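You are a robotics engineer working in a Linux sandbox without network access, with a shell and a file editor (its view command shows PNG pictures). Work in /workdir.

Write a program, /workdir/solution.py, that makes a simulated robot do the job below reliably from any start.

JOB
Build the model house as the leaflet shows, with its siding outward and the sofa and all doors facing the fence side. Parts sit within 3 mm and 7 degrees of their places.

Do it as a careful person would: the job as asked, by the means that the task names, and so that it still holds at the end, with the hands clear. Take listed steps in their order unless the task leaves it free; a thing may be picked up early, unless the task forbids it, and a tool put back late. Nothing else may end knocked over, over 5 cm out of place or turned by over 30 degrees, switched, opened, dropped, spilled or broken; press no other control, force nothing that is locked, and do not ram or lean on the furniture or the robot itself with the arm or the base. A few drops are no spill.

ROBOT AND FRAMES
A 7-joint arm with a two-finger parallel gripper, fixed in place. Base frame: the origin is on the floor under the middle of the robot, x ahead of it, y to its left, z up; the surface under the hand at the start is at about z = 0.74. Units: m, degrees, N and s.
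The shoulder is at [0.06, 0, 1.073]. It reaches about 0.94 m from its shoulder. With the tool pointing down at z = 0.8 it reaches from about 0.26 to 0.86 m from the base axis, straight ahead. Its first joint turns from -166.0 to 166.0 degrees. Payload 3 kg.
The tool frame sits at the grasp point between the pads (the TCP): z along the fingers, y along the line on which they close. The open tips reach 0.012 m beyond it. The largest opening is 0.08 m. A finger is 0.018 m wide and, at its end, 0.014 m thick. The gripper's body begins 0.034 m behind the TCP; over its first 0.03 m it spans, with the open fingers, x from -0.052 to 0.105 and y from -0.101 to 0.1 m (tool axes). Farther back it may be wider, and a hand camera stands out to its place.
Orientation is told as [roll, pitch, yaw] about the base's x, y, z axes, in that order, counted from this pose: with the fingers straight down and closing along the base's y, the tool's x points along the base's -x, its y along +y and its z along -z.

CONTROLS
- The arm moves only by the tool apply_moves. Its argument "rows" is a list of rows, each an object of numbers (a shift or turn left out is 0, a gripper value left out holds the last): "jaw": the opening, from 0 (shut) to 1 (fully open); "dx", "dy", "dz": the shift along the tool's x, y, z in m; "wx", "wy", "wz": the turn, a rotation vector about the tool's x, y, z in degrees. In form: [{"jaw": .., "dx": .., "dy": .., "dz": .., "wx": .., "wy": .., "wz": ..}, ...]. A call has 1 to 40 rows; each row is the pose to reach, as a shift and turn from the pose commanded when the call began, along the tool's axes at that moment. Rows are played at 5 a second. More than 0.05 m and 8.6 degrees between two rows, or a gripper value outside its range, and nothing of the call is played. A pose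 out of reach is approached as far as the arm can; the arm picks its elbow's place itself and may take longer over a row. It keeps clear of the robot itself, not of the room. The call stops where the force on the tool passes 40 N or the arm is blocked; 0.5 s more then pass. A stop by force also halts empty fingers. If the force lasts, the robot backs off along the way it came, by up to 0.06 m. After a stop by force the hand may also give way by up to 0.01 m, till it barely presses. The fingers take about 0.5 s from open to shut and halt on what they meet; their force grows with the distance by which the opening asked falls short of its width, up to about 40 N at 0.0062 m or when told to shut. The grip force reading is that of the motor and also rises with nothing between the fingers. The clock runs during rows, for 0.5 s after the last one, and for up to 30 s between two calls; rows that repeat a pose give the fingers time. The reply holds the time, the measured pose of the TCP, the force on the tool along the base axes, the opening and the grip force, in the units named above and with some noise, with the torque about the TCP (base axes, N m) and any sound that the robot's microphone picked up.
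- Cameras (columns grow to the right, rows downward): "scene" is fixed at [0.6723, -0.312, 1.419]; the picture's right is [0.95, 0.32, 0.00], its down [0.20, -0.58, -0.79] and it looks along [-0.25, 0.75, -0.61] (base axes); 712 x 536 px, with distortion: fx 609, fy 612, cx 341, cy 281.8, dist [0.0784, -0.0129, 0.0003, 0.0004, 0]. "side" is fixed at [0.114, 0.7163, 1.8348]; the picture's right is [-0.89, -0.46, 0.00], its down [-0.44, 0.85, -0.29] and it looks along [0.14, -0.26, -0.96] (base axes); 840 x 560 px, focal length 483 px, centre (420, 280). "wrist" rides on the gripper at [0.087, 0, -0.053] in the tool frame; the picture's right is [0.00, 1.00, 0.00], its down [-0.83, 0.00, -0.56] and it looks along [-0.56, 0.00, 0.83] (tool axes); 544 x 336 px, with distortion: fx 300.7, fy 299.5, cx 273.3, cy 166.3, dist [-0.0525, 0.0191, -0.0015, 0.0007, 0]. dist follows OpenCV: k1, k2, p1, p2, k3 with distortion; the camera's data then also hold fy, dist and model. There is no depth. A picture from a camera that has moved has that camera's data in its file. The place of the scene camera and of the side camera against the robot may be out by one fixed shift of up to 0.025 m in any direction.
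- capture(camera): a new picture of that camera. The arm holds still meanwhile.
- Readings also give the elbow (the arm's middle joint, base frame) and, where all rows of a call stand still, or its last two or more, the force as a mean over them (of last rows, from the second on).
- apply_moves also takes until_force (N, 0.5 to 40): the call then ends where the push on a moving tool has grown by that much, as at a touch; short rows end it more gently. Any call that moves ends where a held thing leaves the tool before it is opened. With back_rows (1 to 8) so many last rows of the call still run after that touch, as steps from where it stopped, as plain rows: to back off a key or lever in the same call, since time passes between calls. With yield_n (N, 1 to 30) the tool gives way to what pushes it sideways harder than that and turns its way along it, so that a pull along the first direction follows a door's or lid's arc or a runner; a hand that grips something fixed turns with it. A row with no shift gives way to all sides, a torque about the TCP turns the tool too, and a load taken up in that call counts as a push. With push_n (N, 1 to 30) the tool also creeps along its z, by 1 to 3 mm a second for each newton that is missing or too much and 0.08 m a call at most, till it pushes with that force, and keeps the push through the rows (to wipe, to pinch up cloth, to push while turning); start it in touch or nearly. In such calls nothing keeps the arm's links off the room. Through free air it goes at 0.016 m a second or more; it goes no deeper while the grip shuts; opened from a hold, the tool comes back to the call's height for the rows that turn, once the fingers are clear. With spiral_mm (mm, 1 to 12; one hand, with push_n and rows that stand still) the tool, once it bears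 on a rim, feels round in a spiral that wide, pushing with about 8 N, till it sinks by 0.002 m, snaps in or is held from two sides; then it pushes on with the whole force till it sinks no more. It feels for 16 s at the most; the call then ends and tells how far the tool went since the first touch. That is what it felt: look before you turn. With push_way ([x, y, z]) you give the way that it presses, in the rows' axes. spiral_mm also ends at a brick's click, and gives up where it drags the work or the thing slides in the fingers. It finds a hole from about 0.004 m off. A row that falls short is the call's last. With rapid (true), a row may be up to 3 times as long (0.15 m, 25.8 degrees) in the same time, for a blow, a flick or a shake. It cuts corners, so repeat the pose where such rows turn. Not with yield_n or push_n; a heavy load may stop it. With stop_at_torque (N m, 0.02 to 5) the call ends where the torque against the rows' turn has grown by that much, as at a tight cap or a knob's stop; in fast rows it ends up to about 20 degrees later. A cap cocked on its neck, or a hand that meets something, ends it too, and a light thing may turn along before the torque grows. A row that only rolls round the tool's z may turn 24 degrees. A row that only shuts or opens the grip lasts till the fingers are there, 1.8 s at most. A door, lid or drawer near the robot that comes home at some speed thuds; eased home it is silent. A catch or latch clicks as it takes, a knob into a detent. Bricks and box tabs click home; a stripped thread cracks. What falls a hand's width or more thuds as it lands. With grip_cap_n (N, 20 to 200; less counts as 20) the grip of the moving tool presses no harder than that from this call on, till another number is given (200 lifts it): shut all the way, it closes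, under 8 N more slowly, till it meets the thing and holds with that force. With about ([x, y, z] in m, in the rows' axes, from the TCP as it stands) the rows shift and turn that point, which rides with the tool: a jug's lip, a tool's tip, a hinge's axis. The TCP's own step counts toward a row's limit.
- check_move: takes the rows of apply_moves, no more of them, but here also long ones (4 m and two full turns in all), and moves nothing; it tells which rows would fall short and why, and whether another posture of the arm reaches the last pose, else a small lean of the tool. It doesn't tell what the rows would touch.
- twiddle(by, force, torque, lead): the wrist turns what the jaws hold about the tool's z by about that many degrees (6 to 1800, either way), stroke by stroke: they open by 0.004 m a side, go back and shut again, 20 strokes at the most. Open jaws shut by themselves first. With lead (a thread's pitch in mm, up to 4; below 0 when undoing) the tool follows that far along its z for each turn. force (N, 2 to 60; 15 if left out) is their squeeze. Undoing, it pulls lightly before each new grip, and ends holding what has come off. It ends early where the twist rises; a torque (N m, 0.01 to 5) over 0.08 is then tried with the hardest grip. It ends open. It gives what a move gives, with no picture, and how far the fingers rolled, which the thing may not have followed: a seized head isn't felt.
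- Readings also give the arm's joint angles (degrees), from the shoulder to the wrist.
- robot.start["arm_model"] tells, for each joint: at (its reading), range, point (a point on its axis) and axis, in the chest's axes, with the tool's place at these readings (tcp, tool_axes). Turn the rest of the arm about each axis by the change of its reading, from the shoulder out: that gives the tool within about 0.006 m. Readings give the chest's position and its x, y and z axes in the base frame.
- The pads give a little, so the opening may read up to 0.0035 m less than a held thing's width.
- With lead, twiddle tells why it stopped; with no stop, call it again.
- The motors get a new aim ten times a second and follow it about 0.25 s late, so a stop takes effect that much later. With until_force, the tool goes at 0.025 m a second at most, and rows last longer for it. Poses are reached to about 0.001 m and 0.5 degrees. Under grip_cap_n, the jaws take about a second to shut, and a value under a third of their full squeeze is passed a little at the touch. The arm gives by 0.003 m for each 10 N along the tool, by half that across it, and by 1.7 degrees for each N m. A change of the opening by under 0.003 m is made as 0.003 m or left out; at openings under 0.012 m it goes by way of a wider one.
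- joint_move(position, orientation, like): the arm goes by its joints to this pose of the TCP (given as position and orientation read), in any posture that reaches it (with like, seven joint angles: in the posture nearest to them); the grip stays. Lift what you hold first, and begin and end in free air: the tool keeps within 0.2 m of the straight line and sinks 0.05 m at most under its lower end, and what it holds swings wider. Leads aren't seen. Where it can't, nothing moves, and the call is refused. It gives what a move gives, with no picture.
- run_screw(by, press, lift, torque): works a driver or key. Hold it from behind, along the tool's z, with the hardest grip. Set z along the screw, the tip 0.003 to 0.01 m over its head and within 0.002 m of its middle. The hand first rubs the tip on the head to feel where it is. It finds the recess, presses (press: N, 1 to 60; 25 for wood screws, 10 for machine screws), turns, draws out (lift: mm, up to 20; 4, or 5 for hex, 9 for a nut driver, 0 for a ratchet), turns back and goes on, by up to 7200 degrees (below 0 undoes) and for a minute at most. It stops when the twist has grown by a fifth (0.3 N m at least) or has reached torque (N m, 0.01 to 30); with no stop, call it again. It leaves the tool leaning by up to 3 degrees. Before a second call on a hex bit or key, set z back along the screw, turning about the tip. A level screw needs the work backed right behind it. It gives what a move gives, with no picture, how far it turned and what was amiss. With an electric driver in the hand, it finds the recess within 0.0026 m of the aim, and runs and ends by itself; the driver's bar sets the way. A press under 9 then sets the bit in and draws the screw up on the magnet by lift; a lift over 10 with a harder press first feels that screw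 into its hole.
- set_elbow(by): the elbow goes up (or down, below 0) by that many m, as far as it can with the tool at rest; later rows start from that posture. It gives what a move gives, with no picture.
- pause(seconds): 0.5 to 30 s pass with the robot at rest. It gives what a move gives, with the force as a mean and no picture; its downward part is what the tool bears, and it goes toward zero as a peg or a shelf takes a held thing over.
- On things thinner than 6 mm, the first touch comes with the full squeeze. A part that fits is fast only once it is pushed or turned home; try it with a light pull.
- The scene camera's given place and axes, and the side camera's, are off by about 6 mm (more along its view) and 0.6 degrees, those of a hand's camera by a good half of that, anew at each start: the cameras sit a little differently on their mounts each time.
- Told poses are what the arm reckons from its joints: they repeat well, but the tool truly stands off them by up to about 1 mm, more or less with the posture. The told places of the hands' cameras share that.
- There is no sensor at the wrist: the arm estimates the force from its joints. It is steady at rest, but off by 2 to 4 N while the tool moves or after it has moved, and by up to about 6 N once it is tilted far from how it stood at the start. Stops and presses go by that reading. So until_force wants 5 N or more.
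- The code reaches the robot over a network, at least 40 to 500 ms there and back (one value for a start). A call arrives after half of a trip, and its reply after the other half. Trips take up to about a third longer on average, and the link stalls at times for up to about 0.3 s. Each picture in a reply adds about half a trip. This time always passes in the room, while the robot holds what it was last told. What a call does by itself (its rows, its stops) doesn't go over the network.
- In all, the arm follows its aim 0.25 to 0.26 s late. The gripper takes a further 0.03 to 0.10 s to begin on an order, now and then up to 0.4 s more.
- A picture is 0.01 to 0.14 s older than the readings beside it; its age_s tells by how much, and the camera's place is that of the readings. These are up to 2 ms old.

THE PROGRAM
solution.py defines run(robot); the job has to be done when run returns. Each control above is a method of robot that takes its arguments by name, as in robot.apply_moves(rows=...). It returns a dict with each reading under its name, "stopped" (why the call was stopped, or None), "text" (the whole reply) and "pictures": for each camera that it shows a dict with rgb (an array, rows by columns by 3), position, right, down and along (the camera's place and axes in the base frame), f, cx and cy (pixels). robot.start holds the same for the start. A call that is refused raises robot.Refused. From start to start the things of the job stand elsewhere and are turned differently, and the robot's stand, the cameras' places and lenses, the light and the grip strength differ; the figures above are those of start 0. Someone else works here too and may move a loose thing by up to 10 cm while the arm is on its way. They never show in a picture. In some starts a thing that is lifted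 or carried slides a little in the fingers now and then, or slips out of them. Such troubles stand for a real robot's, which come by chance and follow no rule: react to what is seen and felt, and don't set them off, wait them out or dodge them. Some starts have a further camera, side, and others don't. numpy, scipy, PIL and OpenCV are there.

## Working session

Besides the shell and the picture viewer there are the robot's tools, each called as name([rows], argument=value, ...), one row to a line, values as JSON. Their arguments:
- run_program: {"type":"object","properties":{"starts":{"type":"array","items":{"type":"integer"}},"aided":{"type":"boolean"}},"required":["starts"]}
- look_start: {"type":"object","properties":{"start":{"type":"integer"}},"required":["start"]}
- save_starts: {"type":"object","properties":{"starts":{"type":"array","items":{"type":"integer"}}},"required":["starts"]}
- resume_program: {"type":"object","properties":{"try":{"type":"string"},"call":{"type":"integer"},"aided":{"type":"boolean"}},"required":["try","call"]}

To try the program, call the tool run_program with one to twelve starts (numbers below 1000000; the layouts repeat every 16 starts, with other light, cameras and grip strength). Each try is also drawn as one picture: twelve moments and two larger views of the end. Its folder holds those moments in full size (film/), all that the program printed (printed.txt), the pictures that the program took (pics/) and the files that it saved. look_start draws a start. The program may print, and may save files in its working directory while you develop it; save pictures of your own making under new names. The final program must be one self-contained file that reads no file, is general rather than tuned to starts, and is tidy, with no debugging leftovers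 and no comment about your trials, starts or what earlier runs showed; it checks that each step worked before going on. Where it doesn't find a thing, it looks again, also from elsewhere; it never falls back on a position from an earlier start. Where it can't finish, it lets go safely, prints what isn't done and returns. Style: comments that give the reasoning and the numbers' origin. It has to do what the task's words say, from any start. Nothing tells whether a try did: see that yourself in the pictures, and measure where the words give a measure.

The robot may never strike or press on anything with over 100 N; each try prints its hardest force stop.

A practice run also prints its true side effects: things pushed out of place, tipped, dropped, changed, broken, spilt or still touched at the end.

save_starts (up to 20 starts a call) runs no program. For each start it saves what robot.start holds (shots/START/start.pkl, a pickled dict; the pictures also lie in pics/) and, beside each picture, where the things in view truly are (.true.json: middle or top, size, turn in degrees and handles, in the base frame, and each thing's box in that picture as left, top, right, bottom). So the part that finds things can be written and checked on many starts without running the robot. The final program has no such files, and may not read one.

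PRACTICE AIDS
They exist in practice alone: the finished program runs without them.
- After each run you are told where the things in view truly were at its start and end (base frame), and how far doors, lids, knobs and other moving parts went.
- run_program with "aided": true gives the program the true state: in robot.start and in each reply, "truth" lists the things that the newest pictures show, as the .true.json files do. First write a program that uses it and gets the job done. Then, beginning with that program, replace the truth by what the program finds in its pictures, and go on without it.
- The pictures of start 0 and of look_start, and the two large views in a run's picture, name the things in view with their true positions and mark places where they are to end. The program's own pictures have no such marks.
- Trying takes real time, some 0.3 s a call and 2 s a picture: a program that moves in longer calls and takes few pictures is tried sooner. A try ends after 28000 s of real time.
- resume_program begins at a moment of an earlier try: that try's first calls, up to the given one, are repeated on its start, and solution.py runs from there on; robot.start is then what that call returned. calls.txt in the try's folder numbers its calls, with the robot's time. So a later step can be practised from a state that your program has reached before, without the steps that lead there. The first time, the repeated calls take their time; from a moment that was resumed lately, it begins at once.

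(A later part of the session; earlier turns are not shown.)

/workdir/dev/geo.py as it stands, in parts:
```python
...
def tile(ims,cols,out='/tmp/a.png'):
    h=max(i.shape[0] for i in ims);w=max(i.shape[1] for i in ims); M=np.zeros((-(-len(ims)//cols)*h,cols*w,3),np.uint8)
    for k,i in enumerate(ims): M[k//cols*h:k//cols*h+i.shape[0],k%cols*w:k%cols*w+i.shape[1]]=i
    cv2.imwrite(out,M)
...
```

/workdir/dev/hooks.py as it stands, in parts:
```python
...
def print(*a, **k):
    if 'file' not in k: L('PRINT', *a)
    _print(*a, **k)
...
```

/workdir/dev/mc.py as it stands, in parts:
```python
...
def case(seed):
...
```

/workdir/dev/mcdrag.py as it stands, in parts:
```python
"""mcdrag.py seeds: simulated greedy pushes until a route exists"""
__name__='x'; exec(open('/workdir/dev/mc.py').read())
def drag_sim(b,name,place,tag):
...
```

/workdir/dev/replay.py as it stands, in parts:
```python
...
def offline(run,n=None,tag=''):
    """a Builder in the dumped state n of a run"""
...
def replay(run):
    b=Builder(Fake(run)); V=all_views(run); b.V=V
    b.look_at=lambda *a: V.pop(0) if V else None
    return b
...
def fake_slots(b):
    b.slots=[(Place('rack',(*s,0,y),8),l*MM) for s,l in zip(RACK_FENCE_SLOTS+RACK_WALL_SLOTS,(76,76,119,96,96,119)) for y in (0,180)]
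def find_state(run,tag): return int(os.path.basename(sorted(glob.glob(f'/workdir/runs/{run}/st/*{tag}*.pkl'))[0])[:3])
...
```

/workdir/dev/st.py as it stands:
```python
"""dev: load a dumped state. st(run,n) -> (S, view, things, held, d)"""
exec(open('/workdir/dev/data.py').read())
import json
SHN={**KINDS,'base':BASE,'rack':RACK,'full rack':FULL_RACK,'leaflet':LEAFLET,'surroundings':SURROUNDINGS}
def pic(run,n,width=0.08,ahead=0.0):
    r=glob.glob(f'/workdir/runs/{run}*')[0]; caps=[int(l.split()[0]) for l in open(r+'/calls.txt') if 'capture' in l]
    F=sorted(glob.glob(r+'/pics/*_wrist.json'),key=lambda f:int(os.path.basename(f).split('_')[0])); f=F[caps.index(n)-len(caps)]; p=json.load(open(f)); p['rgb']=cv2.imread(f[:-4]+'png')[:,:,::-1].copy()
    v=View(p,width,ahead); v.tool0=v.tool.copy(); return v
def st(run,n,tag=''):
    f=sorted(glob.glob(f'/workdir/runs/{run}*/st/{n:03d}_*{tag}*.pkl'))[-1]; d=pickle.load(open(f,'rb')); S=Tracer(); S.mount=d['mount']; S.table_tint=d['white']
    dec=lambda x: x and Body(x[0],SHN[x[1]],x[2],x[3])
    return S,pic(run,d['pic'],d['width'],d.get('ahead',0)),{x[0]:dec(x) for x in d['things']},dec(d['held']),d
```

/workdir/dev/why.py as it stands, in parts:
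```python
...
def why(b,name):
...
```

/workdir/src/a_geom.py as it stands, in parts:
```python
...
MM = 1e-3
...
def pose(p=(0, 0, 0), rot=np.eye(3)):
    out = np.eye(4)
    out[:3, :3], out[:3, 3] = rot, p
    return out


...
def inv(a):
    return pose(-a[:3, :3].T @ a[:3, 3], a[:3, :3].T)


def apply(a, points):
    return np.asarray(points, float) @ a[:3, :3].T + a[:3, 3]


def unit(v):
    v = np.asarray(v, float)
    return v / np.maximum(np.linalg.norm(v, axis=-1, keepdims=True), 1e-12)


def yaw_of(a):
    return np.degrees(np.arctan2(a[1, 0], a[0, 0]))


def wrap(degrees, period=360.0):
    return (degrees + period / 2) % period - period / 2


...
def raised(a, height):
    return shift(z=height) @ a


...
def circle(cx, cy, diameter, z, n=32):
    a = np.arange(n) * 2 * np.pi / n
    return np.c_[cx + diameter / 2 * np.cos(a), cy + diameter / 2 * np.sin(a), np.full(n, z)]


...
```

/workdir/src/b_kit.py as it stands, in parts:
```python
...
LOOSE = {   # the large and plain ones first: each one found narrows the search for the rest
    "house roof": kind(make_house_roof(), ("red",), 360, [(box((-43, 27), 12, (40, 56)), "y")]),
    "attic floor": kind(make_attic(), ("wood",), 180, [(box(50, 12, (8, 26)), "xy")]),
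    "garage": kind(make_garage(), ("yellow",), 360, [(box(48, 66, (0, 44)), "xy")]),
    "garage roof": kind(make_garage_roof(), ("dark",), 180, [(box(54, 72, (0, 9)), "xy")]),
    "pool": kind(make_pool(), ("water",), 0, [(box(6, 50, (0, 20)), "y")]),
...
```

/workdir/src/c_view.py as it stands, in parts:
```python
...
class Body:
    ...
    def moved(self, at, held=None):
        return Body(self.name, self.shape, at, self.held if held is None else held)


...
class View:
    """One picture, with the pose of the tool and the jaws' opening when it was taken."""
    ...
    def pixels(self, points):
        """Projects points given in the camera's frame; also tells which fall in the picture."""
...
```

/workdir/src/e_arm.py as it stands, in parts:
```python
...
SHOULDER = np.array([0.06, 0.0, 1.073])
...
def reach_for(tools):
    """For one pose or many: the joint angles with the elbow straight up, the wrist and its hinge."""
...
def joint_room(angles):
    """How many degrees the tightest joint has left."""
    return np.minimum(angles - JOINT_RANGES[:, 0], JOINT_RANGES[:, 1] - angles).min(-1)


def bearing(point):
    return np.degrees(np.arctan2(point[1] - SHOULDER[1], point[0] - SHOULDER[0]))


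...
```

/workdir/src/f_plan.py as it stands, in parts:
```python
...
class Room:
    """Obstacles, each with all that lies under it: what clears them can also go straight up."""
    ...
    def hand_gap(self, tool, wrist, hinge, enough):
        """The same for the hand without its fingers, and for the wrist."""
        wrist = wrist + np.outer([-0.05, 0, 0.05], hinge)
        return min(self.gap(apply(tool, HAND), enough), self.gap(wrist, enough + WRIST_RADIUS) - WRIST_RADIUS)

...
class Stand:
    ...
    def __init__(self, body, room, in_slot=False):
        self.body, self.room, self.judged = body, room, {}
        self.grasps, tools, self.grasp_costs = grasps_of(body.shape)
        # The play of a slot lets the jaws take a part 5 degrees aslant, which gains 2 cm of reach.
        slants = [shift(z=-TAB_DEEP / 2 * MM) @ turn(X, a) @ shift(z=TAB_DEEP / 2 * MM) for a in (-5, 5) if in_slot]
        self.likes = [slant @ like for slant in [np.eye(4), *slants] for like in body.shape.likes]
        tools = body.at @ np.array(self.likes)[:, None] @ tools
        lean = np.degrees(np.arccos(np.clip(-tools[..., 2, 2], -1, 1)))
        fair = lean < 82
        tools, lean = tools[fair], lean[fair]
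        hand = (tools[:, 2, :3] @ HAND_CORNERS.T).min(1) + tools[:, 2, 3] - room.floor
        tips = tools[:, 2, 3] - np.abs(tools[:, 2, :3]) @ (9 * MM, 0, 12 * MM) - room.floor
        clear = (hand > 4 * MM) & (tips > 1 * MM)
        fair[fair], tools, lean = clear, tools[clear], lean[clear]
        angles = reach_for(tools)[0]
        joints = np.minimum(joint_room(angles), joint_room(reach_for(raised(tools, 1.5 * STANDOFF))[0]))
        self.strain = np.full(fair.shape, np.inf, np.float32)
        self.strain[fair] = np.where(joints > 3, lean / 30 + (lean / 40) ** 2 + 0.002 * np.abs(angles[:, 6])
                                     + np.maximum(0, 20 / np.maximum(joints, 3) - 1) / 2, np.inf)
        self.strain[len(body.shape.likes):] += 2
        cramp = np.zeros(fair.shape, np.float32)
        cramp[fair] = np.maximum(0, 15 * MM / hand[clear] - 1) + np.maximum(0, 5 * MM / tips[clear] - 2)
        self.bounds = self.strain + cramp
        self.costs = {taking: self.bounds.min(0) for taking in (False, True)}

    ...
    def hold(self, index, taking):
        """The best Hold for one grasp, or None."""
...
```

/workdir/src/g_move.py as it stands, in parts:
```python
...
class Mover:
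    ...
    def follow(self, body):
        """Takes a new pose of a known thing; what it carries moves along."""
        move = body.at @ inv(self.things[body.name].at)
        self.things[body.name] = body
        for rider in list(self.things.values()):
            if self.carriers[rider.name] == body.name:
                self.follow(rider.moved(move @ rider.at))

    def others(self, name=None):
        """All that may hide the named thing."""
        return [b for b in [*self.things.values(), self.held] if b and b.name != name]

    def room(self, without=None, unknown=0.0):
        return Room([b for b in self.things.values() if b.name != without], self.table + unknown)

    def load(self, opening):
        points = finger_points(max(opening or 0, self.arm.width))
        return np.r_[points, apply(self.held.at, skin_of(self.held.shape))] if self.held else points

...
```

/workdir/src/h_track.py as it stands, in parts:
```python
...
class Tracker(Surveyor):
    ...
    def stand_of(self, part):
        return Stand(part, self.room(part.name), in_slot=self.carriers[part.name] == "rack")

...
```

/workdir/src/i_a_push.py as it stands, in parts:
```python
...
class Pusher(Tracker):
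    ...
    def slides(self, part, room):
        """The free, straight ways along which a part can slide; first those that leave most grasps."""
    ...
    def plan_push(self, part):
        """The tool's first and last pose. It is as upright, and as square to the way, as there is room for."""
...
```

```bash
cd /workdir && cat src/c_view.py src/d_find.py
```

```text
# ---------------------------------------------------------------- pictures

# The hand camera's told place in the tool frame (columns: right, down, along).
# Its true place differs at each start and is measured, see Sight.mount.
TOLD_MOUNT = pose((0.0868, 0, -0.0531)) @ turn(Y, -34.19) @ turn(Z, 90)
MOUNT_LEEWAY = (3, 3, 3, 0.4, 0.4, 0.4)   # mm and degrees, as the robot's data sheet says
FULL_OPENING = 0.08
FINGER_ROW = 245   # the fingers never reach above this row of the picture


# Each paint against the bare table: log(red / green), log(blue / green) and log(brightness),
# then the spread of the three over lit and shaded faces.
PAINTS = {
    "green": (-0.33, -0.49, -0.45, 0.09, 0.10, 0.45), "wood": (0.19, -0.33, -0.45, 0.05, 0.07, 0.55),
    "yellow": (0.07, -0.50, -0.30, 0.045, 0.11, 0.70), "blue": (-0.33, 0.46, -0.90, 0.17, 0.14, 0.55),
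    "brick": (0.20, -0.16, -0.80, 0.06, 0.06, 0.40), "dark": (0.00, 0.04, -0.98, 0.07, 0.07, 0.28),
    "slate": (-0.03, 0.06, -0.60, 0.04, 0.04, 0.28), "hole": (0.20, -0.10, -1.80, 0.20, 0.20, 0.45),
    "orange": (0.59, -0.70, -0.60, 0.13, 0.20, 0.45), "red": (0.63, -0.06, -1.05, 0.16, 0.09, 0.55),
    "door": (1.15, -0.02, -0.80, 0.28, 0.14, 0.60), "glass": (-0.24, 0.21, -0.55, 0.10, 0.09, 0.60),
    "water": (-0.80, 0.30, -0.35, 0.28, 0.10, 0.45), "steel": (-0.02, 0.035, -0.42, 0.028, 0.028, 0.28),
    "white": (0.00, 0.02, -0.10, 0.04, 0.04, 0.45), "grey": (-0.01, 0.015, -0.25, 0.05, 0.06, 0.45),
    "paper": (0.00, 0.02, 0.40, 0.05, 0.05, 0.30), "table": (0.00, 0.00, -0.10, 0.04, 0.04, 0.45),
}


class Body:
    """A shape at a pose: in the base frame, or in the tool frame while it is held."""

    def __init__(self, name, shape, at, held=False):
        self.name, self.shape, self.at, self.held = name, shape, at, held

    def moved(self, at, held=None):
        return Body(self.name, self.shape, at, self.held if held is None else held)


FINGER, OTHER_FINGER = make_finger(1), make_finger(-1)


def fingers(opening):
    return [Body("fingers", FINGER, shift(y=opening / 2), held=True),
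            Body("fingers", OTHER_FINGER, shift(y=-opening / 2), held=True)]


class View:
    """One picture, with the pose of the tool and the jaws' opening when it was taken."""

    def __init__(self, picture, opening=FULL_OPENING, told_ahead=0.0):
        self.rgb = picture["rgb"].astype(np.float32)
        self.smooth = cv2.GaussianBlur(self.rgb, (0, 0), 0.6)
        self.focal = np.array([picture["f"], picture.get("fy", picture["f"])])
        self.centre = np.array([picture["cx"], picture["cy"]])
        self.dist = np.array(picture.get("dist", np.zeros(5)), float)
        axes = np.c_[picture["right"], picture["down"], picture["along"]]
        self.told = pose(picture["position"], Rotation.from_matrix(axes).as_matrix())
        self.tool = self.told @ shift(z=-told_ahead) @ inv(TOLD_MOUNT)
        self.opening = opening
        self.size = np.array(self.rgb.shape[1::-1])
        red, green, blue = cv2.split(np.log(self.smooth + 6))
        self.tint = np.dstack([red - green, blue - green, (red + green + blue) / 3])
        self._ridges = {}

    def ridges(self, slack):
        """For eight directions, how surely an edge across it lies within slack pixels."""
        if slack not in self._ridges:
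            level = cv2.blur(self.smooth.mean(2), (7, 7))[..., None] + 40
            gx, gy = (cv2.Sobel(self.smooth, -1, i, 1 - i) / 8 * 100 / level for i in (1, 0))
            steps = np.array([np.linalg.norm(gx * np.cos(a) + gy * np.sin(a), axis=2)
                              for a in np.arange(8) * np.pi / 8])
            steps = np.maximum(steps - 1.5 * np.roll(steps, 4, axis=0) - 1, 0)
            disc = cv2.getStructuringElement(cv2.MORPH_ELLIPSE, (2 * slack - 1,) * 2)
            self._ridges[slack] = np.array([
                cv2.GaussianBlur(cv2.dilate(s / (s + 2), disc), (0, 0), 0.6 * slack) for s in steps], np.float16)
        return self._ridges[slack]

    def pixels(self, points):
        """Projects points given in the camera's frame; also tells which fall in the picture."""
        depth = np.maximum(points[:, 2], 1e-3)
        x, y = np.clip(points[:, 0] / depth, -2, 2), np.clip(points[:, 1] / depth, -2, 2)
        k1, k2, p1, p2, k3 = self.dist
        r2 = x * x + y * y
        gain = 1 + r2 * (k1 + r2 * (k2 + r2 * k3))
        uv = np.c_[x * gain + 2 * p1 * x * y + p2 * (r2 + 2 * x * x),
                   y * gain + 2 * p2 * x * y + p1 * (r2 + 2 * y * y)] * self.focal + self.centre
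        return uv, (points[:, 2] > 0.02) & (r2 < 1.6) & ((uv > 2) & (uv < self.size - 3)).all(1)


def way_of(normal):
    """Which of a View's eight ridge pictures holds the edges with these normals."""
    return np.round(np.arctan2(normal[..., 1], normal[..., 0]) * 8 / np.pi).astype(int) % 8


def sample(image, uv):
    """Bilinear values of an image at pixel positions of any array shape."""
    spots = np.ascontiguousarray(uv, np.float32).reshape(-1, 2)
    count = len(spots)
    spots = np.r_[spots, np.zeros((-count % 512 + 512, 2), np.float32)].reshape(-1, 512, 2)
    values = cv2.remap(image, spots, None, cv2.INTER_LINEAR, borderMode=cv2.BORDER_REPLICATE)
    return values.reshape(-1, *image.shape[2:])[:count].reshape(uv.shape[:-1] + image.shape[2:])


def find_edges(view, uv, normal, reach):
    """Looks along each normal for a step in colour; gives its offset (px) and strength."""
    offsets = np.arange(-reach - 2.0, reach + 2.01, 0.5)
    tangent = normal[:, ::-1] * [-1, 1]
    grid = uv[:, None] + offsets[:, None] * normal[:, None]
    profile = sum(sample(view.smooth, grid + side * tangent[:, None]) for side in (-1, 0, 1)) / 3
    slope = np.linalg.norm(profile[:, 2:] - profile[:, :-2], axis=2)
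    slope = slope / (profile[:, 1:-1].mean((1, 2))[:, None] + 40) * 100
    offsets = offsets[1:-1]
    peak = np.zeros_like(slope, bool)
    peak[:, 1:-1] = (slope[:, 1:-1] >= slope[:, :-2]) & (slope[:, 1:-1] > slope[:, 2:])
    # Of several steps the nearer one wins unless the other is much stronger.
    merit = peak * np.sqrt(slope) * np.exp(-0.5 * (offsets / (0.7 * reach)) ** 2)
    best = np.clip(merit.argmax(1), 1, len(offsets) - 2)
    rows = np.arange(len(uv))
    left, mid, right = (slope[rows, best + k] for k in (-1, 0, 1))
    fine = 0.25 * (left - right) / np.minimum(left - 2 * mid + right, -1e-6)
    return offsets[best] + np.clip(fine, -0.25, 0.25), mid * peak[rows, best]


class Sight:
    """Lays shapes over pictures and fits their poses to the edges seen."""
    WEAKEST = 2.5   # a step of this strength just stands out from the grain

    def __init__(self):
        self.mount = TOLD_MOUNT.copy()
        self.table_tint = np.zeros(3)

    def in_camera(self, view, body):
        return inv(self.mount) @ (body.at if body.held else inv(view.tool) @ body.at)

    def unhidden(self, view, points, body, others):
        """Which of these points of a body (camera frame) no finger or other body covers."""
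        free = np.ones(len(points), bool)
        for other in [body, *others, *fingers(view.opening)]:
            if other is body or other.name != body.name:
                back = inv(self.in_camera(view, other))
                # Other things count a little larger, to keep their outlines out of the search.
                grow = -0.25 * MM if other is body else other.shape.halo
                free &= other.shape.first_hit(back[:3, 3], apply(back, points), grow) == 1
        return free

    def outline(self, view, body, others, spacing=3.0):
        """Visible edge samples: indices, camera points, pixels and normals in the picture."""
        shape, at = body.shape, self.in_camera(view, body)
        rays = unit(shape.points - inv(at)[:3, 3])
        f1, f2 = -(rays * shape.n1).sum(1), -(rays * shape.n2).sum(1)
        rim = (f1 > 0) != (f2 > 0)
        depth = np.maximum(shape.points @ at[2, :3] + at[2, 3], 0.02)
        across = np.cross(rays, shape.along)
        length = np.linalg.norm(across, axis=1) * shape.EDGE_STEP * MM * view.focal[0] / depth
        # An inner edge of a face seen at a grazing angle melts into that face's other edge.
        keep = (rim | ((np.minimum(f1, f2) > 0.1) & ~shape.rim_only)) & (shape.rank < length / spacing)
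        index = np.flatnonzero(keep)
        out = unit(shape.n1[index] + shape.n2[index])
        across = unit(across[index])
        across *= np.where((across * out).sum(1) < 0, -1, 1)[:, None]
        own = shape.points[index] + shape.bevel[index, None] * np.where(rim[index, None], across, out)
        points = apply(at, own)
        uv, good = view.pixels(points)
        good[good] = self.unhidden(view, apply(at, shape.sharp[index[good]]), body, others)
        index, points, uv = index[good], points[good], uv[good]
        ahead = view.pixels(points + shape.along[index] @ at[:3, :3].T * 0.1 * MM)[0]
        return index, points, uv, unit(ahead - uv)[:, ::-1] * [-1, 1]

    def measure(self, view, body, others, reach, spacing=3.0):
        """Edge offsets (px), their weights, and their slopes by a small move in the camera frame."""
        index, points, uv, normal = self.outline(view, body, others, spacing)
        offset, strength = find_edges(view, uv, normal, reach)
        weight = np.clip((strength - self.WEAKEST) / (3 * self.WEAKEST), 0, 1)
        by_shift = np.c_[normal, -(normal * points[:, :2]).sum(1) / points[:, 2]]
        by_shift *= view.focal[0] / points[:, 2:]
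        return index, offset, weight, np.c_[by_shift, np.cross(points, by_shift)]

    def fit(self, views, body, others, leeway, reaches=(5, 3, 2), calibrate=False, known=()):
        """Moves a body onto its edges in the views; with calibrate, the camera's mount too.

        leeway: how far it may be from where it stands, in mm along and degrees about the axes
        of its parent frame. Returns the moved body and the spread of its pose, in the same units.
        """
        scale = np.tile([MM] * 3 + [np.radians(1)] * 3, 2)
        leeway = np.r_[leeway, MOUNT_LEEWAY if calibrate else np.full(6, 1e-4)]
        moved = np.zeros(12)
        for reach in reaches:
            for _ in range(6):
                pivot = pose(apply(body.at, body.shape.middle))
                lhs, rhs = np.diag(leeway ** -2.0), -moved / leeway ** 2
                for view, thing in itertools.product(views, [body, *known]):
                    index, offset, weight, slope = self.measure(view, thing, others, reach)
                    weight = weight / (1 + (offset / (0.35 * reach)) ** 2) ** 2 / 0.4 ** 2
                    # The samples of one edge share its error, which is larger on a rounded edge.
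                    shared = (0.1 * MM + 0.25 * thing.shape.bevel[index]) * np.linalg.norm(slope[:, :3], axis=1)
                    line = thing.shape.line_of[index]
                    weight = weight / (1 + (shared ** 2 + 0.1 ** 2) * np.bincount(line, weight)[line])
                    # What rides with the camera is free of the errors in the arm's own reckoning.
                    weight = weight * (1 if thing is body else 4)
                    by_body = slope @ carry_over(self.in_camera(view, body.moved(pivot)))
                    rows = np.c_[by_body * (thing is body), -slope] * scale
                    lhs += rows.T @ (rows * weight[:, None])
                    rhs += rows.T @ (weight * offset)
                step = np.linalg.solve(lhs, rhs)
                moved += step
                body = body.moved(pivot @ from_step((step * scale)[:6]) @ inv(pivot) @ body.at)
                if calibrate:
                    self.mount = self.mount @ from_step((step * scale)[6:])
                if np.abs(step).max() < 0.025 * reach:
                    break
        return body, np.sqrt(np.diag(np.linalg.inv(lhs)))[:6]

    def take_white(self, views):
        """The table is the commonest plain grey; its tint stands for the light and the camera."""
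        tints = np.concatenate([v.tint[:FINGER_ROW:4, ::4].reshape(-1, 3) for v in views])
        for width in (0.25, 0.08):
            plain = (np.abs(tints - self.table_tint)[:, :2] < width).all(1) & (tints[:, 2] > np.log(45))
            self.table_tint = np.median(tints[plain], axis=0)

    def likeness(self, tints, paints):
        """From 0 to 1: how well tints (last axis) match a paint, or a row of paints."""
        known = np.array([PAINTS[p] for p in np.atleast_1d(paints)], np.float32).reshape(-1, 6)
        off = (tints - self.table_tint.astype(np.float32) - known[:, :3]) / known[:, 3:]
        return np.exp(-0.25 * (off * off).sum(-1))

    def spots_in_view(self, view, body, others):
        """Camera points and paints of the spots that the camera has a fair look at."""
        shape, at = body.shape, self.in_camera(view, body)
        points = apply(at, shape.spot_points)
        good = view.pixels(points)[1] & ((unit(points) * (shape.spot_normals @ at[:3, :3].T)).sum(1) < -0.25)
        good[good] = self.unhidden(view, points[good], body, others)
        return points[good], shape.spot_paints[good]

    def paint_match(self, views, body, others):
        """The likeness of each spot in view, and the spots' paints."""
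        seen = [(view, *self.spots_in_view(view, body, others)) for view in views]
        return (np.concatenate([self.likeness(sample(v.tint, v.pixels(points)[0]), paints)
                                for v, points, paints in seen]),
                np.concatenate([paints for _, _, paints in seen]))

    def quality(self, views, body, others):
        """The shares of its edges and of its paint that are where they should be,
        and how many more of its edge samples are found than chance would find."""
        found = [self.measure(view, body, others, 2) for view in views]
        edges = np.concatenate([weight * np.exp(-offset ** 2 / 2) for _, offset, weight, _ in found])
        paint, _ = self.paint_match(views, body, others)
        return edges.sum() / (len(edges) + 10), (paint.sum() + 1) / (len(paint) + 2), (edges - 0.3).sum()

    def shows(self, views, body, others):
        """Whether enough of a body would be in the pictures to judge it by."""
        return sum(len(self.outline(view, body, others)[0]) for view in views) > 40

    def search(self, views, body, others, starts, span, step, axes, keep):
        """Slides the body about each starting pose, along two axes; gives the best poses."""
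        line = np.arange(-int(span / step), int(span / step) + 1) * step
        grid = (line[:, None, None] * axes[0] + line[:, None] * axes[1]).reshape(-1, 3)
        found = []
        for start in starts:
            trial, sums = body.moved(start), np.zeros((4, len(grid)))
            for view in views:
                distance = np.linalg.norm(apply(self.in_camera(view, trial), body.shape.middle))
                slack = int(np.clip(0.5 * step * view.focal[0] / distance + 0.7, 1, 8))
                moves = grid @ self.in_camera(view, body.moved(np.eye(4)))[:3, :3].T
                _, edge_points, _, normal = self.outline(view, trial, others, spacing=1.5 + 2.5 * slack)
                spot_points, paints = self.spots_in_view(view, trial, others)
                points = np.r_[edge_points, spot_points]
                uv, inside = view.pixels((moves[:, None] + points).reshape(-1, 3))
                u, v = np.round(uv * inside[:, None]).astype(int).T.reshape(2, len(grid), len(points))
                inside, n = inside.reshape(u.shape), len(edge_points)
                edges = view.ridges(slack)[way_of(normal), v[:, :n], u[:, :n]] * inside[:, :n].astype(float)
                paint = self.likeness(view.tint[v[:, n:], u[:, n:]], paints) * inside[:, n:]
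                sums += [edges.sum(1), inside[:, :n].sum(1), paint.sum(1), inside[:, n:].sum(1)]
            score = sums[0] / (sums[1] + 6) + (sums[2] + 0.5) / (sums[3] + 2)
            found.append((score.max(), pose(grid[score.argmax()]) @ start))
        best = []
        for _, at in sorted(found, key=lambda f: -f[0]):
            if len(best) < keep and all(apart(at, b)[0] > 2.5 * step or apart(at, b)[1] > 25 for b in best):
                best.append(at)
        return best


def carry_over(a):
    """Takes a small move (shift, turn) given in a pose's own frame to its parent frame."""
    out = np.zeros((6, 6))
    out[:3, :3] = out[3:, 3:] = a[:3, :3]
    out[:3, 3:] = np.cross(a[:3, 3], a[:3, :3].T).T
    return out
# ---------------------------------------------------------------- finding things

RESTING = (5, 5, 0.4, 0.15, 0.15, 6)   # leeway of a thing that stands on something level
CELL = 4 * MM


def grid_step(shape):
    return float(np.clip(shape.radius / 14, 1.5 * MM, 10 * MM))


def turned_about_middle(shape, at, axis, angles):
    pivot = pose(apply(at, shape.middle))
    return [pivot @ turn(axis, angle) @ inv(pivot) @ at for angle in angles]


def turn_step(shape):
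    """An angle that moves the shape's rim by a little more than a step of the search."""
    return np.degrees(1.6 * grid_step(shape) / shape.radius)


class Finder(Sight):
    """Finds shapes in pictures: first by their paint, then by their edges."""

    def patches(self, view, paints):
        if paints == ("steel",):
            # Grey on the grey table: a patch that is darker and bluer than a plain table round it.
            tint = view.tint - self.table_tint.astype(np.float32)
            own, around = cv2.GaussianBlur(tint, (0, 0), 2), cv2.medianBlur(
                np.clip(tint * 100 + 128, 0, 255).astype(np.uint8), 41) / np.float32(100) - 1.28
            odd = np.clip((own - around) @ [-10, 10, -1.5], 0, 1)
            return (odd * (np.abs(own) < (0.1, 0.1, 0.9)).all(2)
                    * (np.abs(around) < (0.04, 0.04, 0.55)).all(2)).astype(np.float32)
        return np.max([self.likeness(view.tint, paint) for paint in paints], axis=0)

    def covered(self, view, bodies):
        """The pixels that these bodies or the fingers take up."""
        mask = np.zeros(view.rgb.shape[:2], np.uint8)
        mask[FINGER_ROW:] = 1
        for body in bodies:
            for corners in body.shape.corners:
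                points = apply(self.in_camera(view, body), corners)
                if points[:, 2].min() > 0.03:
                    cv2.fillConvexPoly(mask, cv2.convexHull(view.pixels(points)[0].astype(np.int32)), 1)
        return cv2.dilate(mask, np.ones((5, 5), np.uint8)).astype(np.float32)

    def from_above(self, views, images, centre, span, height, others=()):
        """Cells of a level plane, and the mean of what the images show there beside the others."""
        line = np.arange(-span, span, CELL)
        cells = np.stack(np.meshgrid(centre[0] + line, centre[1] + line, [height]), -1).reshape(-1, 3)
        total, looks = np.zeros((2, len(cells)))
        for view, image in zip(views, images):
            uv, inside = view.pixels(apply(inv(view.tool @ self.mount), cells))
            inside[inside] = sample(self.covered(view, others), uv[inside]) < 0.5
            total[inside] += sample(image, uv[inside])
            looks += inside
        return cells, (total / (looks + 0.6)).reshape(len(line), -1)

    def seeds(self, views, shape, height, centre, span, others):
        """Places where all views that look there see a patch of its paint, the best first."""
        patches = [self.patches(view, shape.paints) for view in views]
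        cells, level = self.from_above(views, patches, centre, span, height, others)
        width = np.sort(shape.high - shape.low)[1] / CELL
        level = ndimage.gaussian_filter(level, width / 4)
        # A small thing is a patch on its own, not a piece of a large one.
        level = level - 0.7 * ndimage.gaussian_filter(level, width)
        peaks = np.flatnonzero((level == ndimage.maximum_filter(level, max(width, 5))) & (level > 0.02))
        return cells[peaks[np.argsort(-level.ravel()[peaks])]]

    def best_views(self, views, point, count):
        """The nearest views that have a point well inside their picture."""
        ranked = []
        for view in views:
            own = apply(inv(view.tool @ self.mount), [point])
            (u, v), inside = (a[0] for a in view.pixels(own))
            edge = min(u, view.size[0] - u, v, FINGER_ROW + 40 - v)
            if inside and edge > 0:
                ranked.append((np.linalg.norm(own) + 0.3 * max(0, 1 - edge / 60), view))
        return [view for _, view in sorted(ranked, key=lambda r: r[0])[:count]]

    def judge(self, views, body, others):
        return Finding(body, *self.quality(views, body, others))

    def locate(self, views, body, others, starts, span, leeway=RESTING, axes=(X, Y), keep=3):
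        """Searches about these poses and fits the best; gives Findings, the best first."""
        shape, step, out = body.shape, grid_step(body.shape), []
        for at in self.search(views, body, others, starts, span, step, axes, keep):
            if step > 2.5 * MM:
                near = turned_about_middle(shape, at, np.cross(*axes), np.linspace(-1, 1, 9) * turn_step(shape))
                at = self.search(views, body, others, near, 1.6 * step, step / 4, axes, keep=1)[0]
            out.append(self.judge(views, self.fit(views, body.moved(at), others, leeway, (4, 2))[0], others))
        return sorted(out, key=lambda f: -f.merit)

    def either_way(self, views, body, others):
        """A standing body fitted as it is and turned round, the better Finding first."""
        both = []
        for at in (body.at, body.at @ turn(Z, 180)):
            both += self.locate(views, body, others, [at], 2 * grid_step(body.shape) + 0.1 * body.shape.radius)[:1]
        return sorted(both, key=lambda f: -f.merit)

    def standing_near(self, views, body, others, floor, point, span):
        """The best Finding of a body that stands upright near a point, turned any way."""
        shape = body.shape
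        start = shift(point[0], point[1], floor - shape.low[2]) @ pose(-shape.middle * [1, 1, 0])
        starts = turned_about_middle(shape, start, Z, np.arange(0, shape.period + 1e-3, turn_step(shape)))
        return self.locate(views, body, others, starts, span)[0]


class Finding:
    def __init__(self, body, edges, paint, support=0):
        self.body, self.edges, self.paint, self.support = body, edges, paint, support
        # The right paint alone proves little: the table is as pale as a fence.
        self.merit = edges + min(paint, 1.7 * edges)
```

```bash
cd /workdir && cat dev/show.py; ls runs/027_start211/st | grep -E "^(205|216)"; python dev/show.py 2 1 027_start211:205
```

```text
"""show.py scale cols RUN:n ... : dumped states drawn over their pictures -> /tmp/a.png"""
import sys
exec(open('/workdir/dev/replay.py').read())
sc,cols=float(sys.argv[1]),int(sys.argv[2]); ims=[]
for a in sys.argv[3:]:
    r,n=a.split(':'); S,v,T,h,d=st(r,int(n))
    im=draw(S,v,[b for b in [*T.values(),h] if b and b.name not in('surroundings','leaflet')],sc); cv2.putText(im,a,(4,14),0,0.5,(0,255,255),1); ims.append(im)
tile(ims,cols)
205_held.pkl
216_held.pkl
```

View /tmp/a.png

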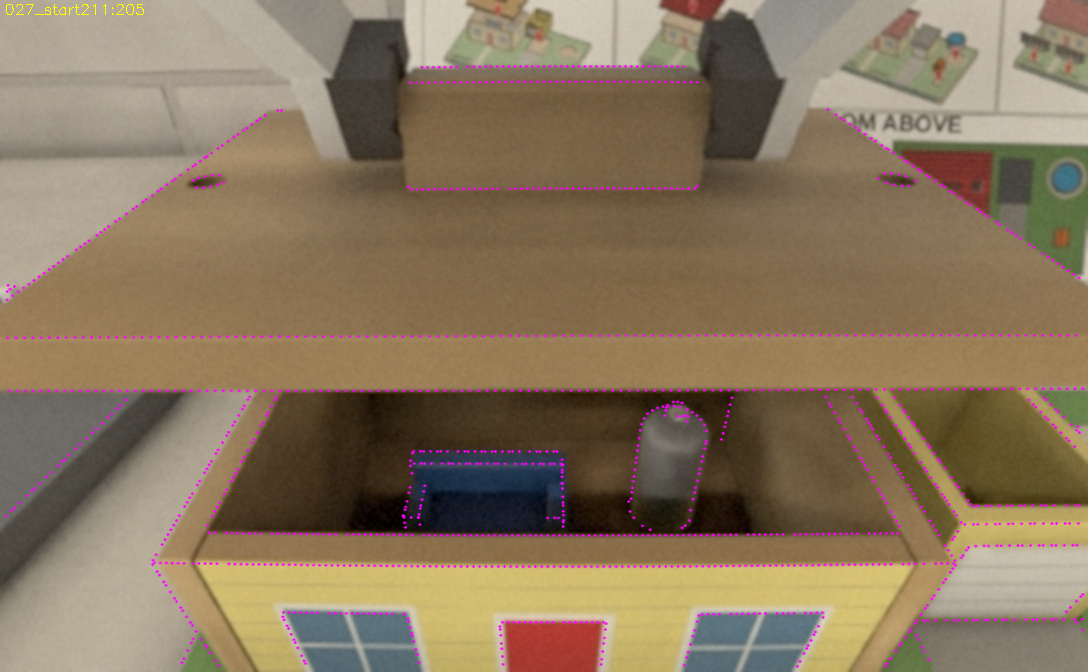

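```bash
cd /workdir && cat > /tmp/t2.py <<'E'
__name__='x'; exec(open('/workdir/dev/mc.py').read())
ims=[]
for seed in map(int,sys.argv[1:]):
    b,run,step,name=case(seed); part=b.things[name]; room=b.room(name); t=time.time()
    W=b.slides(part,room)
    print(seed,step.name,'in base',np.round(apply(inv(b.things['base'].at)@part.at,part.shape.middle)/MM),'slides',len(W),[tuple(np.round(w[:2]/MM).astype(int).tolist()) for w in W[:5]],'%.0fs'%(time.time()-t),flush=True)
    im=np.full((300,400,3),255,np.uint8); c=apply(part.at,part.shape.middle); px=lambda P:np.c_[200+(P[:,0]-c[0])/0.0012,150-(P[:,1]-c[1])/0.0012].astype(np.int32)
    for o in [b.top,*b.things.values()]:
        for k in o.shape.corners: cv2.polylines(im,[cv2.convexHull(px(apply(o.at,k)))],True,(0,0,255) if o is part else (0,0,0),1)
    for w in W: cv2.circle(im,tuple(px((c+w)[None])[0].tolist()),2,(0,160,0),-1)
    s=unit((SHOULDER-c)*[1,1,0]); cv2.arrowedLine(im,(200,150),tuple(px((c+0.15*s)[None])[0].tolist()),(255,0,0),1)
    cv2.putText(im,'%d z%.0f r%.2f'%(seed,(c[2]-b.table)/MM,np.linalg.norm((c-SHOULDER)[:2])),(4,14),0,0.5,(0,0,0),1); ims.append(im)
tile(ims,4)
E
python /tmp/t2.py 117 179 31 46 152 187 38 106
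```

```text
117 right fence in base [-55. -62.   2.] slides 10 [(-26, -138), (-140, -11), (-60, -126), (-132, -47), (-91, -106)] 5s
179 right fence in base [-66. -87.   2.] slides 1 [(-36, 60)] 0s
31 right fence in base [ -9. -63.   2.] slides 1 [(-2, 40)] 0s
46 right fence in base [-15. -90.   2.] slides 2 [(-28, 64), (-62, 79)] 1s
152 right wall in base [-365.  -11.    1.] slides 0 [] 2s
187 right wall in base [-332.  -17.    1.] slides 0 [] 0s
38 attic floor in base [338. 276.  -7.] slides 20 [(-1, -140), (-51, -86), (-27, -96), (-50, -49), (-1, -100)] 3s
106 left fence in base [384. -90. -17.] slides 1 [(-15, -139)] 1s
```

View /tmp/a.png

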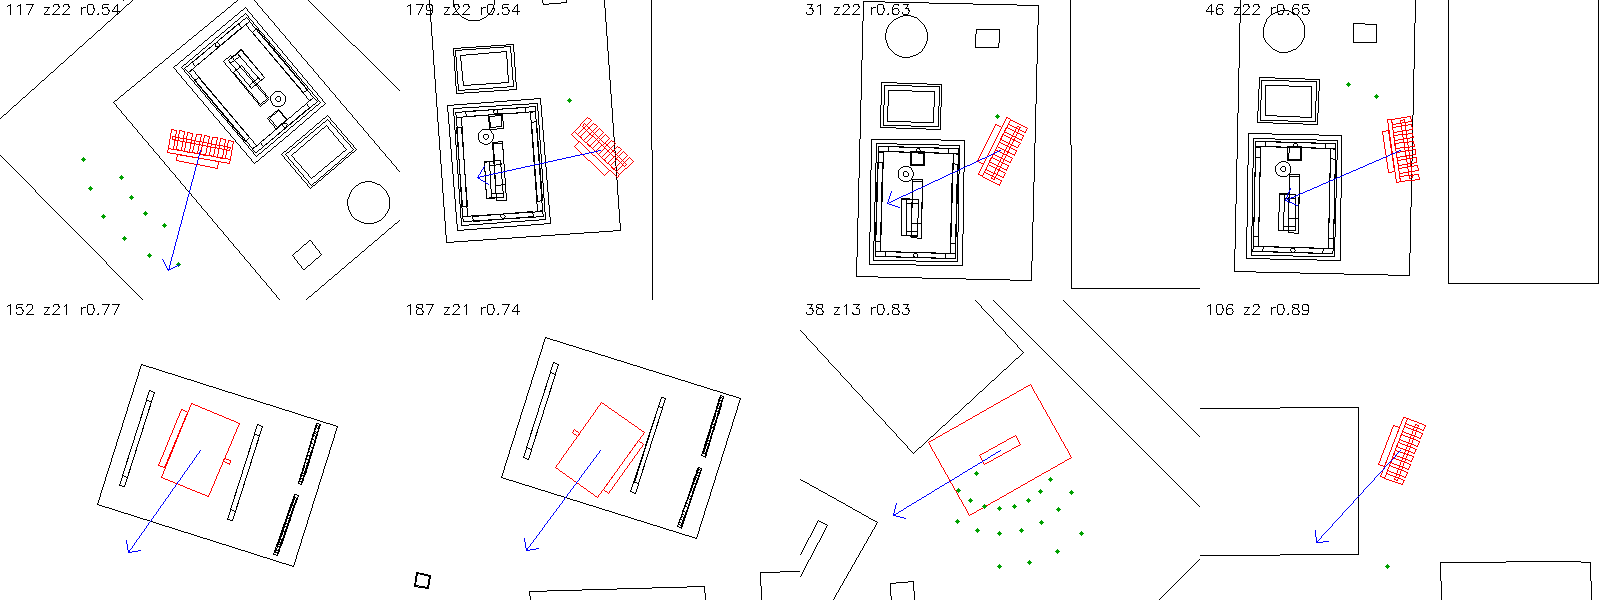

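```bash
cd /workdir && for d in runs/017* runs/018* runs/019* runs/02[0-47]*; do n=$(grep -c "left the tool" $d/log.txt 2>/dev/null); t=$(grep -c "TAKE" $d/log.txt 2>/dev/null); echo -n "$(basename $d):$n/$t  "; done; echo; for d in runs/017* runs/018* runs/019* runs/02[0-47]*; do awk -v d=$(basename $d) '/TAKE/{t=$0} /taken/{k=$1" "$2} /left the tool/{print d, substr(t,1,45), "| taken",k,"| out", $1,$2, $8,$9,$10}' $d/log.txt; done | sed -E 's/cpu[0-9]+\]//g'
```

```text
017_start0:0/13  017_start1:0/16  017_start2:1/12  017_start3:0/22  017_start5:0/0  017_start6:0/20  017_start7:1/11  017_start9:1/4  018_start0:0/17  018_start3:0/19  018_start5:0/16  018_start6:0/20  019_start11:3/45  019_start8:7/48  020_start12:1/8  020_start13:1/7  020_start14:0/16  020_start15:1/9  020_start17:0/16  020_start18:1/9  020_start20:0/10  020_start23:1/7  020_start24:0/8  020_start25:0/16  020_start26:0/9  020_start27:0/1  021_start17:0/0  022_start28:0/17  022_start29:0/13  022_start31:0/17  022_start34:0/16  022_start41:0/0  024_start196:0/16  024_start199:0/17  024_start200:0/18  024_start201:0/17  024_start205:0/16  027_start208:0/16  027_start209:0/16  027_start210:0/16  027_start211:0/18  027_start213:0/17  027_start214:3/18  
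017_start2 [194 433s  TAKE pool c1.9 w50 at [ 5.   | taken [200 446s | out [201 449s stopped in row
017_start7 [167 346s  TAKE house roof c0.5 w12 at  | taken [158 328s | out [173 357s stopped in row
017_start9 [80 175s  TAKE wall 3 c0.2 w6 at [ 0.   | taken [72 162s | out [86 186s stopped in row
019_start11 [231 640s  TAKE wall 3 c0.6 w6 a256 at | taken [213 602s | out [240 666s stopped: stopped in
019_start11 [579 1579s  TAKE wall 4 c0.7 w6 a256 a | taken [561 1530s | out [589 1613s stopped: stopped in
019_start11 [1561 4232s  TAKE garage roof c1.0 w5 | taken [964 2462s | out [1572 4287s stopped: stopped in
019_start8 [153 448s  TAKE heater c0.3 w18 a96 at | taken [163 483s | out [164 485s stopped in row
019_start8 [226 696s  TAKE heater c0.8 w18 a112 a | taken [236 750s | out [237 752s stopped in row
019_start8 [1609 5068s  TAKE pool c1.6 w50 a72 a | taken [1619 5104s | out [1637 5148s stopped in row
019_start8 [1654 5196s  TAKE pool c1.6 w50 a72 a | taken [1665 5231s | out [1686 5281s stopped: stopped in
019_start8 [1843 5662s  TAKE doghouse c1.0 w28 a | taken [1852 5691s | out [1869 5731s stopped in row
019_start8 [2101 6412s  TAKE fence 1 c16.9 w36 a | taken [2112 6454s | out [2113 6457s stopped in row
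019_start8 [2246 6855s  TAKE fence 2 c7.2 w4 a24 | taken [2255 6881s | out [2256 6883s stopped in row
020_start12 [193 503s  TAKE garage c1.6 w66 a256 a | taken [204 544s | out [205 549s stopped in row
020_start13 [112 252s  TAKE wall 1 c0.4 w6 a256 at  | taken [100 227s | out [121 286s stopped: stopped in
020_start15 [75 164s  TAKE wall 2 c0.3 w6 a256 at [ | taken [84 184s | out [85 188s stopped in row
020_start18 [151 352s  TAKE garage c1.2 w66 a256 at | taken [161 380s | out [162 383s stopped in row
020_start23 [169 456s  TAKE wall 1 c0.3 w6 a256 at  | taken [159 431s | out [178 482s stopped: stopped in
027_start214 [111 262s  TAKE wall 1 c1.1 w6 a256 at  | taken [121 284s | out [122 286s stopped in row
027_start214 [243 599s  TAKE garage roof c1.8 w72 a | taken [253 624s | out [254 626s stopped in row
027_start214 [423 1068s  TAKE doghouse c1.1 w28 a25 | taken [433 1091s | out [434 1094s stopped in row
```

```bash
cd /workdir && cat > /tmp/t3.py <<'E'
exec(open('/workdir/dev/replay.py').read())
seen={}
for d in sorted(glob.glob('/workdir/runs/0[12]*_start*/st/*_survey.pkl')):
    run=d.split('/')[3]; k=int(run.split('start')[1])%16
    if 'top' in pickle.load(open(d,'rb')): seen[k]=(run,int(os.path.basename(d)[:3]))
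print({k:v[0] for k,v in sorted(seen.items())})
for k,(run,n) in sorted(seen.items()):
    b=offline(run,n,'survey'); T=inv(b.top.at); f=lambda nm:'%5.0f %5.0f %4.0f'%(*((T@b.things[nm].at)[:2,3]/MM),yaw_of(T@b.things[nm].at))
    r=lambda nm:np.linalg.norm((b.things[nm].at[:3,3]-SHOULDER)[:2])
    loose=np.array([(T@b.things[nm].at)[:2,3]/MM for nm in LOOSE])
    print('%2d robot %5.0f %5.0f %4.0f | base %s | rack %s | leaflet %s | fences %.3f %.3f | loose r %.2f..%.2f x %4.0f..%4.0f y %4.0f..%4.0f'%(k,*(T[:2,3]/MM),yaw_of(T),f('base'),f('rack'),f('leaflet'),r('fence 1'),r('fence 2'),min(map(r,LOOSE)),max(map(r,LOOSE)),loose[:,0].min(),loose[:,0].max(),loose[:,1].min(),loose[:,1].max()))
E
python /tmp/t3.py
```

```text
{0: '027_start208', 1: '027_start209', 2: '027_start210', 3: '027_start211', 4: '024_start196', 5: '027_start213', 6: '027_start214', 7: '024_start199', 8: '024_start200', 9: '024_start201', 10: '020_start26', 11: '020_start27', 12: '022_start28', 13: '024_start205', 14: '020_start14', 15: '022_start31'}
 0 robot   158  -681   45 | base   -18  -116   -4 | rack  -357  -241   -3 | leaflet   -59    47    1 | fences 0.801 0.734 | loose r 0.37..0.79 x -210.. 491 y -300..  98
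 1 robot    50  -633   45 | base    -8   -78   -2 | rack  -336  -136   15 | leaflet    -0    90    0 | fences 0.767 0.732 | loose r 0.28..0.77 x    1.. 463 y -319..  79
 2 robot   103  -634   45 | base   -26  -116   -9 | rack  -353  -169    7 | leaflet     0    88   -3 | fences 0.786 0.733 | loose r 0.33..0.77 x -222.. 453 y -298.. 124
 3 robot   102  -680   45 | base    -6  -101   -1 | rack  -343   -90   -8 | leaflet    55   104   -3 | fences 0.858 0.796 | loose r 0.37..0.82 x -199.. 482 y -312.. 151
 4 robot    54  -680   45 | base   -30   -76    1 | rack  -362  -171   18 | leaflet     2    85    1 | fences 0.799 0.761 | loose r 0.37..0.63 x -193.. 462 y -320.. -34
 5 robot   255  -579  135 | base   -19   -65   -1 | rack  -353  -188   21 | leaflet     6   101   -0 | fences 0.801 0.754 | loose r 0.23..0.61 x -165.. 495 y -311..  49
 6 robot   253  -631   90 | base   -30   -70  179 | rack  -369  -178    0 | leaflet   -64    78    0 | fences 0.853 0.785 | loose r 0.31..0.70 x -225.. 456 y -301.. 104
 7 robot   101  -683   45 | base    16   -93    1 | rack  -337  -215   -9 | leaflet    60    93    8 | fences 0.759 0.690 | loose r 0.35..0.72 x -116.. 511 y -334..  11
 8 robot   108  -632   45 | base   -47   -68   -0 | rack  -322  -179    2 | leaflet    -8    78    0 | fences 0.753 0.696 | loose r 0.29..0.78 x -316.. 438 y -312.. 134
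 9 robot   153  -580   90 | base   -25   -80 -176 | rack  -352   -77    7 | leaflet    10    73    0 | fences 0.806 0.756 | loose r 0.24..0.57 x -323.. 461 y -306..  22
10 robot    53  -579   90 | base   -30   -94   13 | rack  -353  -137   14 | leaflet  -121   102    2 | fences 0.697 0.657 | loose r 0.22..0.67 x -385.. 405 y -311..  51
11 robot   110  -679   90 | base   -38  -121    6 | rack  -359  -122   15 | leaflet   -23    50   -4 | fences 0.824 0.788 | loose r 0.33..0.77 x  -74.. 465 y -295.. 137
12 robot   152  -631   45 | base   -34   -59   -2 | rack  -382  -116  -19 | leaflet   -28    93   -3 | fences 0.844 0.766 | loose r 0.33..0.70 x -340.. 516 y -307.. 101
13 robot    55  -633   45 | base   -32  -117    1 | rack  -349   -77   26 | leaflet    16   105   -3 | fences 0.826 0.806 | loose r 0.29..0.65 x -267.. 473 y -328..  54
14 robot   252  -580   90 | base   -15   -59    1 | rack  -372   -91  -17 | leaflet    12   113    1 | fences 0.849 0.768 | loose r 0.31..0.67 x -190.. 446 y -313.. 150
15 robot    54  -630   45 | base   -24   -65   -4 | rack  -331  -119   12 | leaflet    57    84    4 | fences 0.776 0.738 | loose r 0.31..0.77 x -229.. 399 y -286.. 138
```

```bash
cd /workdir && cat > /tmp/t4.py <<'E'
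exec(open('/workdir/dev/replay.py').read())
for run in sys.argv[1:]:
    out=[]
    for R in (0.86,0.87,0.88,0.89,0.90,0.91,0.92):
        b=offline(run,find_state(run,'do_right_fence'),'do_right_fence'); fake_slots(b)
        f=b.things['fence 1'].at[:3,3]; u=(f-SHOULDER)*[1,1,0]; mv=pose(unit(u)*(R-np.linalg.norm(u)))
        b.follow(b.things['rack'].moved(mv@b.things['rack'].at)); del b.things['fence 2']
        S=b.stand_of(b.things['fence 1']); hs=[(S.hold(i,True),i) for i in np.argsort(S.costs[True]+S.grasp_costs)[:150] if np.isfinite(S.costs[True][i])]
        hs=[(h.cost+S.grasps[i].cost,h,i) for h,i in hs if h]
        out.append('%.2f:%s'%(R,'%.1f'%min(h[0] for h in hs) if hs else 'none'))
    rel=wrap(yaw_of(b.things['rack'].at)-bearing(f),180)
    print(run,'fence dir vs bearing %.0f'%rel,*out,flush=True)
E
python /tmp/t4.py 027_start211 027_start208 027_start213 018_start6 020_start14 022_start28 024_start205 024_start201
```

```text
027_start211 fence dir vs bearing 45 0.86:6.2 0.87:none 0.88:none 0.89:none 0.90:none 0.91:none 0.92:none
027_start208 fence dir vs bearing 39 0.86:3.6 0.87:4.1 0.88:4.3 0.89:6.2 0.90:9.3 0.91:none 0.92:none
027_start213 fence dir vs bearing 56 0.86:4.9 0.87:5.5 0.88:7.3 0.89:12.5 0.90:none 0.91:none 0.92:none
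018_start6 fence dir vs bearing 38 0.86:3.4 0.87:3.6 0.88:4.2 0.89:6.0 0.90:8.5 0.91:none 0.92:none
020_start14 fence dir vs bearing 25 0.86:5.3 0.87:4.3 0.88:6.1 0.89:none 0.90:none 0.91:none 0.92:none
022_start28 fence dir vs bearing 28 0.86:4.9 0.87:5.9 0.88:none 0.89:none 0.90:none 0.91:none 0.92:none
024_start205 fence dir vs bearing 74 0.86:4.2 0.87:4.8 0.88:5.3 0.89:6.9 0.90:10.9 0.91:none 0.92:none
024_start201 fence dir vs bearing 53 0.86:4.9 0.87:6.0 0.88:8.4 0.89:none 0.90:none 0.91:none 0.92:none
```

```bash
cd /workdir && cat > /tmp/t5.py <<'E'
exec(open('/workdir/dev/why.py').read())
for run,R in (('027_start211',0.875),('022_start28',0.885),('020_start14',0.895),('024_start201',0.895)):
    b=offline(run,find_state(run,'do_right_fence'),'do_right_fence'); fake_slots(b)
    f=b.things['fence 1'].at[:3,3]; u=(f-SHOULDER)*[1,1,0]; mv=pose(unit(u)*(R-np.linalg.norm(u)))
    b.follow(b.things['rack'].moved(mv@b.things['rack'].at)); del b.things['fence 2']
    print(run,'fence in table',np.round(apply(inv(b.top.at),b.things['fence 1'].at[:3,3])/MM)); why(b,'fence 1')
E
python /tmp/t5.py
```

```text
027_start211 fence in table [-377.   65.   18.]
grasps 20212 pass cheap 232
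{'hand:house roof': 172, 'fingers:rack': 60} {'hand:house roof': np.float64(-1.0), 'fingers:rack': np.float64(-0.6)}
022_start28 fence in table [-411.   57.   17.]
grasps 20212 pass cheap 282
{'fingers:rack': 82, 'hand:attic floor': 68, 'hand:house roof': 132} {'fingers:rack': np.float64(-0.6), 'hand:attic floor': np.float64(-5.1), 'hand:house roof': np.float64(-6.7)}
020_start14 fence in table [-410.   83.   18.]
grasps 20212 pass cheap 176
{'hand:house roof': 130, 'fingers:rack': 46} {'hand:house roof': np.float64(-8.9), 'fingers:rack': np.float64(-0.6)}
024_start201 fence in table [-479.  114.   20.]
grasps 20212 pass cheap 0
{} {}
```

```bash
cd /workdir && cp -r src bak/src_027 && sed -i 's/for a in (-5, 5) if in_slot\]/for a in (-5, 5, -11, 11) if in_slot]/' src/f_plan.py && python /tmp/t4.py 027_start211 027_start213 020_start14 022_start28 024_start201; cp bak/src_027/f_plan.py src/
```

```text
027_start211 fence dir vs bearing 45 0.86:6.2 0.87:7.6 0.88:none 0.89:none 0.90:none 0.91:none 0.92:none
027_start213 fence dir vs bearing 56 0.86:4.9 0.87:5.5 0.88:7.3 0.89:11.5 0.90:none 0.91:none 0.92:none
020_start14 fence dir vs bearing 25 0.86:5.3 0.87:4.3 0.88:6.1 0.89:none 0.90:none 0.91:none 0.92:none
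022_start28 fence dir vs bearing 28 0.86:4.9 0.87:5.9 0.88:10.5 0.89:none 0.90:none 0.91:none 0.92:none
024_start201 fence dir vs bearing 53 0.86:5.0 0.87:6.0 0.88:8.4 0.89:13.8 0.90:none 0.91:none 0.92:none
```

```bash
cd /workdir && cat > /tmp/t1.py <<'E'
exec(open('/workdir/dev/why.py').read())
b=offline('027_start214',446,'push'); fake_slots(b)
d=b.things['doghouse']; first,last=b.plan_push(d)
for h in np.arange(0.03,0.45,0.045):
    t=raised(first,h); a,w,hg=reach_for(t)
    print('%.2f'%h,'joints %.0f'%joint_room(a),{o.name:round(Room([o],0).hand_gap(t,w,hg,0.05)/MM) for o in b.others() if Room([o],0).hand_gap(t,w,hg,0.05)<0.05})
ims=[]
for k in (6,14,3,12):
    s=pickle.load(open(f'/workdir/shots/{k}/start.pkl','rb')); run={6:'027_start214',14:'020_start14',3:'027_start211',12:'022_start28'}[k]
    bb=offline(run,find_state(run,'survey'),'survey'); v=View(s['pictures']['scene']); im=np.ascontiguousarray(v.rgb[:,:,::-1].astype(np.uint8))
    def line(P,c):
        P=np.linspace(*np.array(P,float),60)*MM; uv,ok=v.pixels(apply(inv(v.told)@bb.top.at,P))
        for p in uv[ok]: cv2.circle(im,tuple(p.astype(int).tolist()),1,c,-1)
    line([(-600,350,0),(600,350,0)],(0,255,0))
    for z,c in ((0,(0,0,255)),(200,(255,0,0)),(300,(0,255,255)),(400,(255,0,255))): line([(-900,290,z),(900,290,z)],c)
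    ims.append(im)
tile(ims,2)
E
python /tmp/t1.py
```

```text
0.03 joints 44 {'leaflet': 13, 'surroundings': 13, 'doghouse': 37}
0.07 joints 46 {'leaflet': 24, 'surroundings': 13}
0.12 joints 48 {'leaflet': 28, 'surroundings': 13}
0.17 joints 48 {'leaflet': 34, 'surroundings': 13}
0.21 joints 47 {'leaflet': 38, 'surroundings': 13}
0.26 joints 46 {'surroundings': 13}
0.30 joints 43 {'surroundings': 13}
0.34 joints 39 {'surroundings': 13}
0.39 joints 33 {'surroundings': 13}
0.43 joints 25 {'surroundings': 13}
```

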